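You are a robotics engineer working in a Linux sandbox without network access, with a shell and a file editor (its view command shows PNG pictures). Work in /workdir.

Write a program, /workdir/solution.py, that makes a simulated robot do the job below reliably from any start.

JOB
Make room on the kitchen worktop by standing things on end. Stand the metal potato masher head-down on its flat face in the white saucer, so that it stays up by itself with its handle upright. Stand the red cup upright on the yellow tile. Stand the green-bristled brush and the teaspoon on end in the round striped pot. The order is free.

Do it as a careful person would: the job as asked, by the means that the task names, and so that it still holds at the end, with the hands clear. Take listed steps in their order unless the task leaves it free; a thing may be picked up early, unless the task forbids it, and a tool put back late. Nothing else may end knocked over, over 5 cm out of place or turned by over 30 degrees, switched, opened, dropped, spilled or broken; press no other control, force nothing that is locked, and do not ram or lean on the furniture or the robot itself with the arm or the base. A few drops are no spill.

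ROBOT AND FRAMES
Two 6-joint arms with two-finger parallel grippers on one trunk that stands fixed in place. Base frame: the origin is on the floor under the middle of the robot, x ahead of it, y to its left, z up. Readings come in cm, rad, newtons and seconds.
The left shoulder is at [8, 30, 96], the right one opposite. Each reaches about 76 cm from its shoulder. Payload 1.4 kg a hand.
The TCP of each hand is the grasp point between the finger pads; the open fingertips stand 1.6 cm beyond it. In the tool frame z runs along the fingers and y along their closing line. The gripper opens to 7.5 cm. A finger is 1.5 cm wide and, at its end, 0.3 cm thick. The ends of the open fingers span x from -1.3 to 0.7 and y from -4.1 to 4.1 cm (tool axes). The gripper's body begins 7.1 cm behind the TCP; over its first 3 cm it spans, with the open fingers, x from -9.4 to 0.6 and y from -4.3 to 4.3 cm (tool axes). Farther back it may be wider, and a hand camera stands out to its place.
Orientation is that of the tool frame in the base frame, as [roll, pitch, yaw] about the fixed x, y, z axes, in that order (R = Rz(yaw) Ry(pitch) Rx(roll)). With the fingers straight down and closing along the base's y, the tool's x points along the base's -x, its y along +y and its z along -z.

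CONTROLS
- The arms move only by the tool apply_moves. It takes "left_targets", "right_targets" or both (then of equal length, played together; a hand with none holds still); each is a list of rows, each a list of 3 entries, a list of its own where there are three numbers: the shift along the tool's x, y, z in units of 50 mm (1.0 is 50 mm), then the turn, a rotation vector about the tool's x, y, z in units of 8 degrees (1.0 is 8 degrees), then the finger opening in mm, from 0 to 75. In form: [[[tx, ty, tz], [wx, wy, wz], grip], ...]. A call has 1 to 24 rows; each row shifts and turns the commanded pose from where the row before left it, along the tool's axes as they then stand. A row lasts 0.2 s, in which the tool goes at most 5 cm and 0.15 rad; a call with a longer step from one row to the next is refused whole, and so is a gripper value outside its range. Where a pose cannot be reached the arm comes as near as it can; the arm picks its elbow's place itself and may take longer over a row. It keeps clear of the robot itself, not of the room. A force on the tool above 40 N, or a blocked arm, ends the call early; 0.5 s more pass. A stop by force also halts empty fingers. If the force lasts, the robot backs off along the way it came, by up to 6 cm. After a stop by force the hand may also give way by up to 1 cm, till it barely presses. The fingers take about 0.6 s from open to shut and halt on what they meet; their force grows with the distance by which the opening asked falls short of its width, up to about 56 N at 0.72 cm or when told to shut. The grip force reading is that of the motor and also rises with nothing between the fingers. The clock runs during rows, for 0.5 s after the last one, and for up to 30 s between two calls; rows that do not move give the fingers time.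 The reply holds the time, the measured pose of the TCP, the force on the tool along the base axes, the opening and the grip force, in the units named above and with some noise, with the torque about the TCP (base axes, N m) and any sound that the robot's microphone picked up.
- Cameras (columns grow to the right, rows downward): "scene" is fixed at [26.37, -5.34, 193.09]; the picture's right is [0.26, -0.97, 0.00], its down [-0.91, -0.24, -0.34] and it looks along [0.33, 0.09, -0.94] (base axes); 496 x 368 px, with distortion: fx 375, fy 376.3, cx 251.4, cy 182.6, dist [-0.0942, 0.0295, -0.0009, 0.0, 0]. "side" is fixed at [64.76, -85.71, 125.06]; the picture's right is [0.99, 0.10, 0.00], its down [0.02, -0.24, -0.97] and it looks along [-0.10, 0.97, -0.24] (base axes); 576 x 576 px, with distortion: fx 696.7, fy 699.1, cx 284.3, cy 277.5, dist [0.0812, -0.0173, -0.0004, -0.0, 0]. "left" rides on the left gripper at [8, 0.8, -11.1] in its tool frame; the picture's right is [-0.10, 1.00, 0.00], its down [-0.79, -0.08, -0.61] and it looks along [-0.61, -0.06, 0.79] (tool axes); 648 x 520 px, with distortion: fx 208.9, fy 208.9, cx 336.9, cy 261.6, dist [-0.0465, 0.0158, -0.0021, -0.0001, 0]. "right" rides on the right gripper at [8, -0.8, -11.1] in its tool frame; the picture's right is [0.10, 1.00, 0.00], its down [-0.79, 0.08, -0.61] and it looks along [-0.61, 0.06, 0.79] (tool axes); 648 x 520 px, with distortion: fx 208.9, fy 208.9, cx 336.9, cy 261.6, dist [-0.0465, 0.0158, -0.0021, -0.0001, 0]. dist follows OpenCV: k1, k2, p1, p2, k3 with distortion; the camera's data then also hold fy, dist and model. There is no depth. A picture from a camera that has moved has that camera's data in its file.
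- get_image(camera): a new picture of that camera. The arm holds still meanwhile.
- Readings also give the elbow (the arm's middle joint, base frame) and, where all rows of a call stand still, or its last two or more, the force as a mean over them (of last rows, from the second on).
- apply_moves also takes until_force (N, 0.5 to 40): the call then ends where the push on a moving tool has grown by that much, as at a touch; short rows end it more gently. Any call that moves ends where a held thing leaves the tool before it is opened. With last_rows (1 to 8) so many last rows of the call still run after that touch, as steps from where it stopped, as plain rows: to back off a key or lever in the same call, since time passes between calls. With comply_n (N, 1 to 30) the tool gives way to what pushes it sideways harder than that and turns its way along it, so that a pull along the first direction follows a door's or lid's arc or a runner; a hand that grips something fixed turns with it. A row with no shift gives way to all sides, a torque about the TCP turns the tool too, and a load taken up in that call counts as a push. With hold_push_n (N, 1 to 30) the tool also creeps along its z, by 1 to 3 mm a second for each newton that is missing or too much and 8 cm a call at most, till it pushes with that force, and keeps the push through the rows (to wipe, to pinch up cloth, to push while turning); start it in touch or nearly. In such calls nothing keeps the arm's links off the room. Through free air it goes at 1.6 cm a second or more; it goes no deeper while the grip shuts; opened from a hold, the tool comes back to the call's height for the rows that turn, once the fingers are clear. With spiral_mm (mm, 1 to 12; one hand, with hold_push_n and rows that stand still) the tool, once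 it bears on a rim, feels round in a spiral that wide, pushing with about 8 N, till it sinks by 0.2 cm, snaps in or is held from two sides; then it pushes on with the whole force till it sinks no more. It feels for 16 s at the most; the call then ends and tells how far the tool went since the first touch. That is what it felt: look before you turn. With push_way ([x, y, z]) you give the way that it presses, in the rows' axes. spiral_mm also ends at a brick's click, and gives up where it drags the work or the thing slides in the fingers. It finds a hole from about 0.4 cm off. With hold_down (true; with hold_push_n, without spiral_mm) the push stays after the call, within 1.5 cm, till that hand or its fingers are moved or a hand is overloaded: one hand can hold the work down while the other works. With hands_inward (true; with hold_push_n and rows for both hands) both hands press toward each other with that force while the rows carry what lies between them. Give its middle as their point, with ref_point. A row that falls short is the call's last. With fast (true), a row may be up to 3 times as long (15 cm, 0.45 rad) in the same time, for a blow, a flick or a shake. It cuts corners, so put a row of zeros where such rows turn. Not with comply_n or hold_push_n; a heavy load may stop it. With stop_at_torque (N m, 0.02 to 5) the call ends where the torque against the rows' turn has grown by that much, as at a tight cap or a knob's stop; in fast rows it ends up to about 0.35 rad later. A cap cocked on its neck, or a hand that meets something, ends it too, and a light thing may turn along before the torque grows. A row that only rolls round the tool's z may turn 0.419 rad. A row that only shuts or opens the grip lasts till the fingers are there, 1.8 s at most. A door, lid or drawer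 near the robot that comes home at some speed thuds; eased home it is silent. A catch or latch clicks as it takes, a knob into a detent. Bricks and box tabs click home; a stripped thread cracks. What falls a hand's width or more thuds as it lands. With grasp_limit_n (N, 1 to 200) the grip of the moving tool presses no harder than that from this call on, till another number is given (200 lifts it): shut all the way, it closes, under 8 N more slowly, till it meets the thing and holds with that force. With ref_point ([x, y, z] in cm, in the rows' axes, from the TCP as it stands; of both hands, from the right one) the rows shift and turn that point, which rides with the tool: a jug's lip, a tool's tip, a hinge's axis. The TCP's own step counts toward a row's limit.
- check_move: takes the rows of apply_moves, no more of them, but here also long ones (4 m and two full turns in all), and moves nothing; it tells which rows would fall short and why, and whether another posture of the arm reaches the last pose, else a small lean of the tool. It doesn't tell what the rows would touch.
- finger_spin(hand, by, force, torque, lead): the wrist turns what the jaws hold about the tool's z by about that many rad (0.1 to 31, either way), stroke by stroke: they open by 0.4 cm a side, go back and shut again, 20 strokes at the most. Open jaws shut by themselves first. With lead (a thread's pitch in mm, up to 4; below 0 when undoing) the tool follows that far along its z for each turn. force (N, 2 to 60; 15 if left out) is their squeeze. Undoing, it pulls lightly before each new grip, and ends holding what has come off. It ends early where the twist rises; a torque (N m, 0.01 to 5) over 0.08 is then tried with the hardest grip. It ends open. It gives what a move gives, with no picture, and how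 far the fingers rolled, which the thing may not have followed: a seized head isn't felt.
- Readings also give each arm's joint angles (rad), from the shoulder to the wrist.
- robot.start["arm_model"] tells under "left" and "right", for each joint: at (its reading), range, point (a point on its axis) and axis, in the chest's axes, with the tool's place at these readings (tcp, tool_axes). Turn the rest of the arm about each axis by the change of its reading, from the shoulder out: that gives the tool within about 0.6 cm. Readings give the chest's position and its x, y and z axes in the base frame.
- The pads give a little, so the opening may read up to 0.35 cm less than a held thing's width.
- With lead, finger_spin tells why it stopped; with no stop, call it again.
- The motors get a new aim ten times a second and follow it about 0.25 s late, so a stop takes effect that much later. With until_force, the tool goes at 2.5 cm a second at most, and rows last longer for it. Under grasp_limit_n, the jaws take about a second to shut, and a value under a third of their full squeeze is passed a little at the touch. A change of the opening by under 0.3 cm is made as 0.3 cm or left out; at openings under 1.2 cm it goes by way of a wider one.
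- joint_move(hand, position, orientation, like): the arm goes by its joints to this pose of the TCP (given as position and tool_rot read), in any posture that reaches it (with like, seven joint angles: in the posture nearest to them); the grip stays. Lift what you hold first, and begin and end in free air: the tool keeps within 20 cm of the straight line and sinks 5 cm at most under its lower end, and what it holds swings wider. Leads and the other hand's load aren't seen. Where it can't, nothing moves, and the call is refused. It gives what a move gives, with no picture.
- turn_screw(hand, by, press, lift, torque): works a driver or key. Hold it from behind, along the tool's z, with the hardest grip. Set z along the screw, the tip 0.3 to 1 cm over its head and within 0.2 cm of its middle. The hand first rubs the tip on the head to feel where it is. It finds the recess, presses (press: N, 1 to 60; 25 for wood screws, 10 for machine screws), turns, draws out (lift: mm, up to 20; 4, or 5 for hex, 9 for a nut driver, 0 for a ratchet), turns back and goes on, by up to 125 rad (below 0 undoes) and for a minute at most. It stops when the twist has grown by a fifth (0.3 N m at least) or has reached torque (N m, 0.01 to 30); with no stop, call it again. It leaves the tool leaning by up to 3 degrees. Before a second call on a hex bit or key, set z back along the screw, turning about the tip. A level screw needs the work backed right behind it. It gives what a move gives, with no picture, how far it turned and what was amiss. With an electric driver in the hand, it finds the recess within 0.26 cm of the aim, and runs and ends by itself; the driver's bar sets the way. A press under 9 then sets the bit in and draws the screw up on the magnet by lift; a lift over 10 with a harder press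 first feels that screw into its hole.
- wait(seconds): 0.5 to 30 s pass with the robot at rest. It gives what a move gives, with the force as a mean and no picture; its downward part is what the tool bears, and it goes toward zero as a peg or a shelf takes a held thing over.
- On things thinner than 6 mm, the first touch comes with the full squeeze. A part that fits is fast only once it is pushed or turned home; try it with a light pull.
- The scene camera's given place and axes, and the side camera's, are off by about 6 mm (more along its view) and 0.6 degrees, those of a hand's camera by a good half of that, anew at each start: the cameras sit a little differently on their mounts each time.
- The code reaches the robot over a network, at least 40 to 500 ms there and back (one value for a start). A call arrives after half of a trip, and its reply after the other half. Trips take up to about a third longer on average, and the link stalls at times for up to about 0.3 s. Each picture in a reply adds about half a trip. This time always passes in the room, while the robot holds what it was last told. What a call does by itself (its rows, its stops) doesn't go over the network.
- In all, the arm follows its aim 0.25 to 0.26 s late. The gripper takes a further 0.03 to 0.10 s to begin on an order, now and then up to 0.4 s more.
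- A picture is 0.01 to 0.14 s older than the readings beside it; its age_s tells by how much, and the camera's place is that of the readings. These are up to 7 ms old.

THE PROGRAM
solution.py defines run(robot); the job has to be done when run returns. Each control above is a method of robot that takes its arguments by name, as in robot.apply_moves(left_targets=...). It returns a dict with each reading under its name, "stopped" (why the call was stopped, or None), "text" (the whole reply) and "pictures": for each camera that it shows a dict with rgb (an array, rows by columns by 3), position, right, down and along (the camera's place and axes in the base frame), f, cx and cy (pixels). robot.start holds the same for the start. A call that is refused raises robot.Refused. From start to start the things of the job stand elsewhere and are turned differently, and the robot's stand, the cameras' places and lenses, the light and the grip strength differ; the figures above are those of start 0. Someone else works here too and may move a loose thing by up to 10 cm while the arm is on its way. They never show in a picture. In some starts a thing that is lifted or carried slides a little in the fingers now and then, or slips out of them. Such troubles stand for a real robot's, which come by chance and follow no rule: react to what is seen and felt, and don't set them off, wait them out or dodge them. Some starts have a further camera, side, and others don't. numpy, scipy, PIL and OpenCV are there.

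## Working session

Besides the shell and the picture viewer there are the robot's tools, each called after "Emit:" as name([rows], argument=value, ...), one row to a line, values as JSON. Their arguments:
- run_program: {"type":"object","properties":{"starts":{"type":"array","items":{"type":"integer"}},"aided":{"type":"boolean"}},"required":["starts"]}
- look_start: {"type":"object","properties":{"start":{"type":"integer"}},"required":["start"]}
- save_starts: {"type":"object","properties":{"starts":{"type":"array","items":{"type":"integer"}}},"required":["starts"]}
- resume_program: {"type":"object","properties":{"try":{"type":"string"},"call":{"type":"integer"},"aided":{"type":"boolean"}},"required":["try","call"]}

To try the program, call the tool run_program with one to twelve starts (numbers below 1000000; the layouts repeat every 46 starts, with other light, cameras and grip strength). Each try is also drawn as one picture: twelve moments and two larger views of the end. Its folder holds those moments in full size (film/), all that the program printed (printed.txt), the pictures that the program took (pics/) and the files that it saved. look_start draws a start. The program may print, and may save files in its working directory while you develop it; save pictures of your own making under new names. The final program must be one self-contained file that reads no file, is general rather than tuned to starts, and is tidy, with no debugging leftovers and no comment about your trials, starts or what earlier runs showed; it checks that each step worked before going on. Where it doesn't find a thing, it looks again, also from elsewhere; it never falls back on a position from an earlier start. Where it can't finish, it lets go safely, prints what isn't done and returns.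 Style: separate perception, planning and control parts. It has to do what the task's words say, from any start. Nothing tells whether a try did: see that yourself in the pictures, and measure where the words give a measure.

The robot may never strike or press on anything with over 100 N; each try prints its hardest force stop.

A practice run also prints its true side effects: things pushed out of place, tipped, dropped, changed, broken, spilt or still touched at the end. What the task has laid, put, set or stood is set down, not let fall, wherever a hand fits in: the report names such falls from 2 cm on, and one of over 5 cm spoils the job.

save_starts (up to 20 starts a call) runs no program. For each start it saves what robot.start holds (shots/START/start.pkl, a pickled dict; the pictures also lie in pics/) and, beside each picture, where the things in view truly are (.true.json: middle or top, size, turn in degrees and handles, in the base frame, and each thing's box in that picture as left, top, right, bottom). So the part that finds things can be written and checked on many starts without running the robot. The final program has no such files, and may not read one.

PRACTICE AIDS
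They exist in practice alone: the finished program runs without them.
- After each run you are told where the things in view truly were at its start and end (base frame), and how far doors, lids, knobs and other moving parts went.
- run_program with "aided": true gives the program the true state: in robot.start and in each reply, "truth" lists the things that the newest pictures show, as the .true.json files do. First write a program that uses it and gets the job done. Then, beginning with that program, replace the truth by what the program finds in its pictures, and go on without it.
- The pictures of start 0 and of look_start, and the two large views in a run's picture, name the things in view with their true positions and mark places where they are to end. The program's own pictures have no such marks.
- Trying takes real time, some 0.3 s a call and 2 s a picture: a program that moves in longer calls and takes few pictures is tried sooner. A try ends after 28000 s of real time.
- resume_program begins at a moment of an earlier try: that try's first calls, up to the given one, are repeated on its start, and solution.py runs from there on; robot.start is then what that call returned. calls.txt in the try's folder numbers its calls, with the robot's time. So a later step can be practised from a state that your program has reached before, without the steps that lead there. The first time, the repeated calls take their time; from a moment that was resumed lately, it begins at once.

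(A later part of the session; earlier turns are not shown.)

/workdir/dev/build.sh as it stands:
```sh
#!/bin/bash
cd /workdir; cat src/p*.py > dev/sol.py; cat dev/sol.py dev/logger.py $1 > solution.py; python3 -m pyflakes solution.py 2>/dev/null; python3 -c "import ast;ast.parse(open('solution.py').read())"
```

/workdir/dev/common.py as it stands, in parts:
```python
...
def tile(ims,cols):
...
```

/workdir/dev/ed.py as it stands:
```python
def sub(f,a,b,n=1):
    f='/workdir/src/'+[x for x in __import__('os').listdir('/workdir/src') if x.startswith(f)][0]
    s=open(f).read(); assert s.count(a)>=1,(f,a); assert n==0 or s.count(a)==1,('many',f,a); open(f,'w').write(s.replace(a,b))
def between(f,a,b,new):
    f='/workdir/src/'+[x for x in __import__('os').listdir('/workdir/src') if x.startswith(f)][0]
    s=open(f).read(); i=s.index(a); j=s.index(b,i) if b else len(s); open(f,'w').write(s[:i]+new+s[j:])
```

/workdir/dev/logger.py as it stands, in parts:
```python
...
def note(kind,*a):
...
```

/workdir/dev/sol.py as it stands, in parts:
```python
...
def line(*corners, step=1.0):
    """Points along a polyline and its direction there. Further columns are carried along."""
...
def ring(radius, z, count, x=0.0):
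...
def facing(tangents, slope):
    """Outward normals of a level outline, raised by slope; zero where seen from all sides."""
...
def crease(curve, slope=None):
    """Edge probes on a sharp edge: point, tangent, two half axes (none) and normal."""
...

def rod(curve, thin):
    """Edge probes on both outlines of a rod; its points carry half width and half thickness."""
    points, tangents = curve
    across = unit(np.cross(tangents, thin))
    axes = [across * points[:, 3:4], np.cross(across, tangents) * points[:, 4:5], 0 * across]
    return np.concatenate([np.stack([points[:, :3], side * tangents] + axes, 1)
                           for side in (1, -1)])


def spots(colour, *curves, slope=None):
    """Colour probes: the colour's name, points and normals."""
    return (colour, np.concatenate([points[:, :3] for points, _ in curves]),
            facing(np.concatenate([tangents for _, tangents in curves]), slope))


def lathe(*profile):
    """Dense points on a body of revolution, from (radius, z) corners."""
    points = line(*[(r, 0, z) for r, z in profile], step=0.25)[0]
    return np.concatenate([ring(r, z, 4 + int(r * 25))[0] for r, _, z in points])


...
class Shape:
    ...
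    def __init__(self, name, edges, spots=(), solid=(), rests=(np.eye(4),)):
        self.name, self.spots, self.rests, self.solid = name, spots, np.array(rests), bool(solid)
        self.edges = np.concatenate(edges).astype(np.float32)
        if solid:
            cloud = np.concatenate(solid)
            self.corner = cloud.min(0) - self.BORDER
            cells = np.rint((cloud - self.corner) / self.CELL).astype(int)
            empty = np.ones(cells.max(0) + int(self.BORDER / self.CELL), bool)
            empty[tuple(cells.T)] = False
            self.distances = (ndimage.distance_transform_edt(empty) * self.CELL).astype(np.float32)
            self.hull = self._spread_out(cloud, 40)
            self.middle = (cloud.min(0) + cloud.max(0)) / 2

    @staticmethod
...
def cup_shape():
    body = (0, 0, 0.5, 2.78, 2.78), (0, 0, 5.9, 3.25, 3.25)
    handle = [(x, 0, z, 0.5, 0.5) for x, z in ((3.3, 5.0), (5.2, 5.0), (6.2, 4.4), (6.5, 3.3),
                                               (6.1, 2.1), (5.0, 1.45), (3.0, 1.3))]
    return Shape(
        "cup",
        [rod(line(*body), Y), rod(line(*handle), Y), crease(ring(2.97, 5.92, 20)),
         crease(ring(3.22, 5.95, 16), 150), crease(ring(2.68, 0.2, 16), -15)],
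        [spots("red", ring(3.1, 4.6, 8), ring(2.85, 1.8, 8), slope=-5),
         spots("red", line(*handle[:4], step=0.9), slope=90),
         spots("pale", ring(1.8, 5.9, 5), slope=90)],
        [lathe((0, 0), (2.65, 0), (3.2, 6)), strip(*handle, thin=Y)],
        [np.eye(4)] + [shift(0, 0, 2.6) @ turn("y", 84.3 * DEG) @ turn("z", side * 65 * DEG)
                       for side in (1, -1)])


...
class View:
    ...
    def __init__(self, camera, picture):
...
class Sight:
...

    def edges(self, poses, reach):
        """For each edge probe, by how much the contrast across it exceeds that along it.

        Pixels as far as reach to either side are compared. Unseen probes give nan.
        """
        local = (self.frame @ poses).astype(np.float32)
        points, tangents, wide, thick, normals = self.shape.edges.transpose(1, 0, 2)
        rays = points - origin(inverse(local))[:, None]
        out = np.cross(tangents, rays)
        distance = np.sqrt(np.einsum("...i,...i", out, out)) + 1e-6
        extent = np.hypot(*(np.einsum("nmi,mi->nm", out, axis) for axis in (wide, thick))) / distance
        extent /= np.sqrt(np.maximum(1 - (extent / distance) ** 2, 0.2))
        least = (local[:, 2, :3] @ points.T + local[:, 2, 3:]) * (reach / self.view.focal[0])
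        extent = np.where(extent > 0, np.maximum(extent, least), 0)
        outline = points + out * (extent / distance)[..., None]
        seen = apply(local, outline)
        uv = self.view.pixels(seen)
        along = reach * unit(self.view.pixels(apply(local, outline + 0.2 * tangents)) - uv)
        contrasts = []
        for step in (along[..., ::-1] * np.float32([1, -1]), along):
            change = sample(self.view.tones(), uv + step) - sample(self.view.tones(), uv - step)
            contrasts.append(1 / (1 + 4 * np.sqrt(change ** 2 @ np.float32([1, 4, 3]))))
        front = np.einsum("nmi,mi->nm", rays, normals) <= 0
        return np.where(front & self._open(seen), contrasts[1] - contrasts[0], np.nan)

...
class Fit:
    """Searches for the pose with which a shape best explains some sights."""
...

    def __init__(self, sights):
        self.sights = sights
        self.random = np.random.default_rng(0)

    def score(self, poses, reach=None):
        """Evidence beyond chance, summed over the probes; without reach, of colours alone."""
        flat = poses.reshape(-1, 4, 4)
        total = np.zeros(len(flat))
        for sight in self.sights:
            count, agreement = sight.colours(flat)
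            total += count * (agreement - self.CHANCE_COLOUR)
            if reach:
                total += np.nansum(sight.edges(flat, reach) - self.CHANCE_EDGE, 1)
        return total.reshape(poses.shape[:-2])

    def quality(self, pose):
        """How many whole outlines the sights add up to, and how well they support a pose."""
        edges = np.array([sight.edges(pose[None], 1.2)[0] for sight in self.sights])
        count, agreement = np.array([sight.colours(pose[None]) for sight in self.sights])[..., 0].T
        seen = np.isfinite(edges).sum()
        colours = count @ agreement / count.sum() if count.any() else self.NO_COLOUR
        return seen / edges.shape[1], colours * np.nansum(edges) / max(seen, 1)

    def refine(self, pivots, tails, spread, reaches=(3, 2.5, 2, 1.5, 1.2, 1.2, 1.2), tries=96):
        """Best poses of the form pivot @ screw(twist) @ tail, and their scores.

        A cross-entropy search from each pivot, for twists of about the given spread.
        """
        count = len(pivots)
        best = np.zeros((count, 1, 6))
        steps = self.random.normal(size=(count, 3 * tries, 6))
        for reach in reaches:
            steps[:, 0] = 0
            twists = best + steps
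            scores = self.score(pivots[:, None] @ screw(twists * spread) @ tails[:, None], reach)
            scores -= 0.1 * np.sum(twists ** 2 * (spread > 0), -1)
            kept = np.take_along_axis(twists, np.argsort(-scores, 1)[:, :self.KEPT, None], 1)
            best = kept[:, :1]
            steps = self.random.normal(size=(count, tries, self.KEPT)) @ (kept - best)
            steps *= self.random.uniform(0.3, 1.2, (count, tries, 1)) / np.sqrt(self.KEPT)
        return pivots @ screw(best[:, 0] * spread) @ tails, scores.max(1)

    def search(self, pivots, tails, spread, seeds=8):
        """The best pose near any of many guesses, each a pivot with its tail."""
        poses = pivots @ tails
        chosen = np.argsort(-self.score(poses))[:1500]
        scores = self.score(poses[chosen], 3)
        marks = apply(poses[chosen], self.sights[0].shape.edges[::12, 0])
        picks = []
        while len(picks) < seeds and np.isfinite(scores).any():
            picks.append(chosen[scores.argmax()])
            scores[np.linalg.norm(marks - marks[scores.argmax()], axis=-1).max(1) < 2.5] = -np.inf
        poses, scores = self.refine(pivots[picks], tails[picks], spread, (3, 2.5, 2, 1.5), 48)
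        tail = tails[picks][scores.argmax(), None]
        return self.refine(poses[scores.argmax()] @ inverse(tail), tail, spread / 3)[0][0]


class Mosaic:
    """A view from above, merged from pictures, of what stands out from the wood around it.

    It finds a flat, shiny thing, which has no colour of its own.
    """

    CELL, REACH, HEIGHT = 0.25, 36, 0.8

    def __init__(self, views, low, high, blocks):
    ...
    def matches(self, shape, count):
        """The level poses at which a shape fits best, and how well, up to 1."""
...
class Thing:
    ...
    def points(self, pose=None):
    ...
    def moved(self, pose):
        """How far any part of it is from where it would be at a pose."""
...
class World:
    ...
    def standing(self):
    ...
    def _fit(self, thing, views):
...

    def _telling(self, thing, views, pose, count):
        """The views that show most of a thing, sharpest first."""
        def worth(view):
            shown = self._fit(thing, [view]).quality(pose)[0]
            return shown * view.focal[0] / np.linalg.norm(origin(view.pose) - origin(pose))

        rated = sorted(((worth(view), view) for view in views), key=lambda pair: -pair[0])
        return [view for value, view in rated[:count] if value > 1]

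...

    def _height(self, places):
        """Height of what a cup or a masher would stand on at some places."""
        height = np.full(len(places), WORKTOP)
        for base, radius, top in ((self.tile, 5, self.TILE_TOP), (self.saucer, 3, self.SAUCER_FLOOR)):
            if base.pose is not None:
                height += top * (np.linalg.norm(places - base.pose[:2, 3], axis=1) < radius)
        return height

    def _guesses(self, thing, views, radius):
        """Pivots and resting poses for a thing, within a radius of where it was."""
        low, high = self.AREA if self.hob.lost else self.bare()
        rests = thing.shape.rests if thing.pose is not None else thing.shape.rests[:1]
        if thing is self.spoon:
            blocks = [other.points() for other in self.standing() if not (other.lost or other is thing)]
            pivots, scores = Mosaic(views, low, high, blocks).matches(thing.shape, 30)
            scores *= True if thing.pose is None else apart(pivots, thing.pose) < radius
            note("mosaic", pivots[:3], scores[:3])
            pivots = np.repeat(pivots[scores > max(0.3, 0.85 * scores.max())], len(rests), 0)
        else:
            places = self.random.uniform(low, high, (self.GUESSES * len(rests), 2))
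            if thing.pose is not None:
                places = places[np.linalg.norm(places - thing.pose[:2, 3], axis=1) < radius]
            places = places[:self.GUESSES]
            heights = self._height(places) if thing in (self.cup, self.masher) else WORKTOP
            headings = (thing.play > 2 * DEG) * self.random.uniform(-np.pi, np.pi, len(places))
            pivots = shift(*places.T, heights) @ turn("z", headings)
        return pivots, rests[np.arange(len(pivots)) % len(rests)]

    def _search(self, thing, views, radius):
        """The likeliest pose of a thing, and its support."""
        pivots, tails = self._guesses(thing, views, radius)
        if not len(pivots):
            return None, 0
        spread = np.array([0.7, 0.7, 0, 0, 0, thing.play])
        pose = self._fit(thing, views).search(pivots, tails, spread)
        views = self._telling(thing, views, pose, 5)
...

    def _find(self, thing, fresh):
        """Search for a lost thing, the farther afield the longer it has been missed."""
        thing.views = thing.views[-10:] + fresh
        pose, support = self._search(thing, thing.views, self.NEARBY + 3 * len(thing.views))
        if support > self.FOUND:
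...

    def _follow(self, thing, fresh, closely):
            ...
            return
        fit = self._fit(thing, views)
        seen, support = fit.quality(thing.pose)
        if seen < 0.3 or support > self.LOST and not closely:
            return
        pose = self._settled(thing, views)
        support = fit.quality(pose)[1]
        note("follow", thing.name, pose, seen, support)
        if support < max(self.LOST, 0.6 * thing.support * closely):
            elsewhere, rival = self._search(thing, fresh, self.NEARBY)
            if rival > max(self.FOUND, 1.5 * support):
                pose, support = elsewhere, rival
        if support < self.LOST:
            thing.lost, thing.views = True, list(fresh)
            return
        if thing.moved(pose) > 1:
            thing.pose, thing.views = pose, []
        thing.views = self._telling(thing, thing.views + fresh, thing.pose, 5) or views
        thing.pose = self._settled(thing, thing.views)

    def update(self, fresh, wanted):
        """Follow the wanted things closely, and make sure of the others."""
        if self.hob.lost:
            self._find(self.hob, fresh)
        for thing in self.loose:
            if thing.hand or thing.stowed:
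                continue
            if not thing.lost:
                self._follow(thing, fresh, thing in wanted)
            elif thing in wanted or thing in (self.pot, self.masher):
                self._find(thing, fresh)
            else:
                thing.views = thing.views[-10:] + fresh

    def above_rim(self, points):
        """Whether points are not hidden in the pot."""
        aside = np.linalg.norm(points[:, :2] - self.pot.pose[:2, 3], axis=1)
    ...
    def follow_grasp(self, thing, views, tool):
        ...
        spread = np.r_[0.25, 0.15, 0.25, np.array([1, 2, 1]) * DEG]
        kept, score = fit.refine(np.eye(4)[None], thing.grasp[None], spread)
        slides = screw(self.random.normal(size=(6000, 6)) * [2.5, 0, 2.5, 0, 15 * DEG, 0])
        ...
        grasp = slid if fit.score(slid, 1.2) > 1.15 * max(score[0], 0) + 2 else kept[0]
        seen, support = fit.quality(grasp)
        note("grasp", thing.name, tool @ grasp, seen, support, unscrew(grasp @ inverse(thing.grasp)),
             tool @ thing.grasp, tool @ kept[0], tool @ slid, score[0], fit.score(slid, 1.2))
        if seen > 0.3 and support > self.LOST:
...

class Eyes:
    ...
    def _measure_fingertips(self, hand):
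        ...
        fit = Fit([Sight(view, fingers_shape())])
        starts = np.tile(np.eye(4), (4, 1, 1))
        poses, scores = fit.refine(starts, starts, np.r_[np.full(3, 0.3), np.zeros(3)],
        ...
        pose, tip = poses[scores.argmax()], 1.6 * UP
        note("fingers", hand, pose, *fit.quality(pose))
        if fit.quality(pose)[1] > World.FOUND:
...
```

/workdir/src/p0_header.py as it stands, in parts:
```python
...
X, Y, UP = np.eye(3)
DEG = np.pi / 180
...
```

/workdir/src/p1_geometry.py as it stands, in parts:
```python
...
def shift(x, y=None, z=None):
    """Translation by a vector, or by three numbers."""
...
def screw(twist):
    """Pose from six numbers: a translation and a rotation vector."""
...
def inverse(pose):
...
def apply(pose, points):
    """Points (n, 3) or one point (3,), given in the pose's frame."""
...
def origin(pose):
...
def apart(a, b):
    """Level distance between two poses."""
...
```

```bash
cd /workdir/dev; export OMP_NUM_THREADS=1 OPENBLAS_NUM_THREADS=1; python3 - <<'E'
from ed import *
between('p2','def spots(','def lathe','''def spots(colour, *curves, slope=None, normal=0):
    """Colour probes: the colour's name, points and normals."""
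    return (colour, np.concatenate([points[:, :3] for points, _ in curves]),
            facing(np.concatenate([tangents for _, tangents in curves]), slope) + normal)


''')
sub('p2','def rod(curve, thin):','def rod(curve, thin, normal=0):')
sub('p2','np.cross(across, tangents) * points[:, 4:5], 0 * across]','np.cross(across, tangents) * points[:, 4:5], 0 * across + normal]')
sub('p2','rod(line(*handle), Y), crease(ring(2.97','rod(line(*handle), Y, X + UP), crease(ring(2.97')
sub('p2','spots("red", line(*handle[:4], step=0.9), slope=90)','spots("red", line(*handle[:4], step=0.9), normal=X + UP)')
between('p5','    def __init__(self, sights):','    def score','''    def __init__(self, sights):
        self.sights = sights
        self.random = np.random.default_rng(0)

    def focused(self, pose, count):
        """A fit with those sights that show a pose best."""
        worths = np.array([sight.worth(pose) for sight in self.sights])
        return Fit([self.sights[n] for n in np.argsort(-worths)[:count] if worths[n] > 1])

''')
sub('p5','''    def edges(self, poses, reach):''','''    def worth(self, pose):
        """The share of the outline that is seen, times the pixels to a centimetre."""
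        distance = np.linalg.norm(apply(self.frame @ pose, self.shape.middle))
        return np.isfinite(self.edges(pose[None], 1.2)).mean() * self.view.focal[0] / distance

    def edges(self, poses, reach):''')
sub('p5','''        edges = np.array([sight.edges(pose[None], 1.2)[0]''','''        if not self.sights:
            return 0, 0
        edges = np.array([sight.edges(pose[None], 1.2)[0]''')
between('p5','    def search(','class Mosaic','''    def search(self, pivots, tails, spread, seeds=5):
        """The best pose near any of many guesses, each a pivot with its tail."""
        poses = pivots @ tails
        chosen, scores = np.arange(len(poses)), 0
        for n, sight in enumerate(self.sights, 1):
            scores = scores + Fit([sight]).score(poses[chosen])
            order = np.argsort(-scores)[:max(len(poses) // (4 * n), 500)]
            chosen, scores = chosen[order], scores[order]
        chosen = chosen[:500]
        scores = self.score(poses[chosen], 3)
        marks = apply(poses[chosen], self.sights[0].shape.edges[::12, 0])
        found = []
        while len(found) < seeds and np.isfinite(scores).any():
            n = chosen[scores.argmax()]
            scores[np.linalg.norm(marks - marks[scores.argmax()], axis=-1).max(1) < 2.5] = -np.inf
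            pose = self.focused(poses[n], 3).refine(pivots[n], tails[n], spread, (3, 2.5, 2, 1.5))
            found.append((self.score(pose, 1.5), pose, tails[n]))
        _, pose, tail = max(found, key=lambda entry: entry[0])
        return self.focused(pose, 5).refine(pose @ inverse(tail), tail, spread / 3)


''')
between('p5','    def refine(','    def search(','''    def refine(self, pivot, tail, spread, reaches=(2, 1.5, 1.2, 1.2, 1.2), tries=48):
        """The best pose of the form pivot @ screw(twist) @ tail.

        A cross-entropy search for twists of about the given spread, one round for each reach.
        """
        best = np.zeros(6)
        steps = self.random.normal(size=(2 * tries, 6))
        for reach in reaches:
            steps[0] = 0
            twists = best + steps
            scores = self.score(pivot @ screw(twists * spread) @ tail, reach)
            scores -= 0.1 * np.sum(twists ** 2 * (spread > 0), -1)
            kept = twists[np.argsort(-scores)[:self.KEPT]]
            best = kept[0]
            steps = self.random.normal(size=(tries, self.KEPT)) @ (kept - best)
            steps *= self.random.uniform(0.3, 1.2, (tries, 1)) / np.sqrt(self.KEPT)
        return pivot @ screw(best * spread) @ tail

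''')
sub('p2','''        self.edges = np.concatenate(edges).astype(np.float32)
''','''        self.edges = np.concatenate(edges).astype(np.float32)
        self.middle = (self.edges[:, 0].min(0) + self.edges[:, 0].max(0)) / 2
''')
sub('p2','''            self.middle = (cloud.min(0) + cloud.max(0)) / 2
''','')
sub('p2','''        self.name, self.spots, self.rests, self.solid = name, spots, np.array(rests), bool(solid)''','''        self.name, self.spots, self.rests = name, spots, np.array(rests)''')
between('p6','    def _telling(','    def _height','''    def _settle(self, thing, fit):
        """The believed pose, moved a little along the worktop to fit."""
        pivot = shift(origin(thing.pose))
        return fit.refine(pivot, inverse(pivot) @ thing.pose, np.r_[0.2, 0.2, 0, 0, 0, thing.play / 4])

''')
between('p6','            blocks = [other.points()','        else:\n            places','''            others = [other for other in self.standing() if not (other.lost or other is thing)]
            mosaic = Mosaic(views, low, high, [other.points() for other in others])
            pivots, scores = mosaic.matches(thing.shape, 30)
            for other in others:
                gaps = other.shape.distance(apply(inverse(other.pose) @ pivots, thing.shape.hull))
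                scores *= np.clip(np.median(gaps, 1) / 3, 0, 1) ** 0.5
            if thing.pose is not None:
                scores *= apart(pivots, thing.pose) < radius
            note("mosaic", pivots[np.argsort(-scores)[:3]], np.sort(scores)[::-1][:3])
            pivots = np.repeat(pivots[scores > max(0.3, 0.85 * scores.max())], len(rests), 0)
''')
between('p6','        spread = np.array([0.7, 0.7','    def update(','''        fit = self._fit(thing, views)
        pose = fit.search(pivots, tails, np.r_[0.7, 0.7, 0, 0, 0, thing.play])
        seen, support = fit.focused(pose, 5).quality(pose)
        note("search", thing.name, pose, seen, support)
        return pose, support * (seen > 0.5)

    def _find(self, thing, fresh):
        """Search for a lost thing, the farther afield the longer it has been missed."""
        thing.views = fresh + thing.views[:10]
        pose, support = self._search(thing, thing.views, self.NEARBY + 3 * len(thing.views))
        if support > self.FOUND:
            thing.pose, thing.support, thing.lost = pose, support, False

    def _follow(self, thing, fresh, closely):
        """Check that a thing is still where it was or near by, and refine that."""
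        fit = self._fit(thing, fresh).focused(thing.pose, 3)
        seen, support = fit.quality(thing.pose)
        if seen < 0.3 or support > self.LOST and not closely:
            return
        pose = self._settle(thing, fit)
        support = fit.quality(pose)[1]
        note("follow", thing.name, pose, seen, support)
        if support < max(self.LOST, 0.6 * thing.support * closely):
            elsewhere, rival = self._search(thing, fresh, self.NEARBY)
            if rival > max(self.FOUND, 1.5 * support):
                pose, support = elsewhere, rival
        if support < self.LOST:
            thing.lost, thing.views = True, fresh
            return
        if thing.moved(pose) > 1:
            thing.pose, thing.views = pose, []
        fit = self._fit(thing, thing.views + fresh).focused(thing.pose, 5)
        thing.pose, thing.views = self._settle(thing, fit), [sight.view for sight in fit.sights]

''')
sub('p6','''                thing.views = thing.views[-10:] + fresh
''','''                thing.views = fresh + thing.views[:10]
''')
between('p6','        kept, score = fit.refine','        seen, support = fit.quality(grasp)','''        kept = fit.refine(np.eye(4), thing.grasp, spread, (3, 2, 1.5, 1.2, 1.2, 1.2), 64)
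        slides = screw(self.random.normal(size=(6000, 6)) * [2.5, 0, 2.5, 0, 15 * DEG, 0])
        slides = slides[thing.shape.distance(origin(inverse(slides @ thing.grasp))) < 0.8][:500]
        slid = fit.search(slides, np.tile(thing.grasp, (len(slides), 1, 1)), 2 * spread)
        grasp = slid if fit.score(slid, 1.2) > 1.15 * max(fit.score(kept, 1.2), 0) + 2 else kept
''')
sub('p6','tool @ kept[0], tool @ slid, score[0], fit','tool @ kept, tool @ slid, fit.score(kept, 1.2), fit')
between('p6','        starts = np.tile(np.eye(4), (4, 1, 1))','        note("fingers"','''        tip = 1.6 * UP
        pose = fit.refine(np.eye(4), np.eye(4), np.r_[np.full(3, 0.3), np.zeros(3)],
                          (5, 4, 3, 2, 1.5, 1.2, 1.2), 300)
''')
E
./build.sh;  (python3 sv.py 008_start3 008_start5 008_start12 008_start18 > /tmp/a.txt 2>&1 & python3 sv.py 006_start9 006_start10 005_start7 005_start13 005_start3 >/tmp/b.txt 2>&1; wait); cat /tmp/a.txt /tmp/b.txt
```

```text
008_start3 11s | hob 0.5 0.46 | pot 0.3 0.39 | sauc 0.3 0.37 | tile 0.1 0.48 | mash 0.1 0.37 y-0 | cup 0.3 0.34 y-4 | brus 0.4 0.38 | teas 0.2 0.16 y0 ['0.71 0.45 0.43']
008_start5 10s | hob 0.3 0.44 | pot 0.2 0.38 | sauc 0.5 0.36 | tile 0.5 0.47 | mash 0.1 0.31 y0 | cup 0.3 0.33 y0 | brus 0.1 0.36 | teas 0.3 0.17 y0 ['0.62 0.40 0.33']
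008_start12 9s | hob 0.1 0.48 | pot 0.3 0.37 | sauc 0.3 0.38 | tile 0.3 0.48 | mash 0.2 0.36 y0 | cup 0.3 0.34 y0 | brus 0.2 0.35 | teas 0.0 0.16 y1 ['0.64 0.41 0.33']
008_start18 10s | hob 0.4 0.45 | pot 0.2 0.32 | sauc 0.3 0.38 | tile 0.2 0.52 | mash 0.1 0.37 y1 | cup 0.1 0.31 y1 | brus 0.3 0.35 | teas 0.3 0.17 y0 ['0.61 0.39 0.36']
006_start9 11s | hob 0.3 0.47 | pot 0.2 0.31 | sauc 0.2 0.40 | tile 0.3 0.55 | mash 0.1 0.38 y-0 | cup 0.4 0.42 y-1 | brus 0.2 0.32 | teas 0.1 0.18 y1 ['0.58 0.37 0.30']
006_start10 10s | hob 0.2 0.43 | pot 0.2 0.24 | sauc 0.2 0.40 | tile 0.1 0.52 | mash 0.2 0.36 y-0 | cup 0.1 0.34 y-2 | brus 0.2 0.34 | teas 0.3 0.15 y2 ['0.63 0.44 0.40']
005_start7 9s | hob 0.3 0.50 | pot 0.1 0.41 | sauc 0.1 0.37 | tile 0.1 0.53 | mash 0.0 0.38 y-1 | cup 0.0 0.41 y-1 | brus 0.2 0.34 | teas 0.2 0.17 y1 ['0.43 0.33 0.31']
005_start13 9s | hob 0.2 0.46 | pot 0.2 0.45 | sauc 0.1 0.34 | tile 0.2 0.56 | mash 0.1 0.36 y1 | cup 0.1 0.32 y-0 | brus 0.4 0.37 | teas 0.1 0.20 y-1 ['0.70 0.40 0.39']
005_start3 9s | hob 0.1 0.48 | pot 0.1 0.42 | sauc 0.3 0.34 | tile 0.1 0.39 | mash 0.1 0.39 y-0 | cup 5.8 0.33 y-6 | brus 0.3 0.35 | teas 0.2 0.16 y1 ['0.72 0.43 0.42']
```

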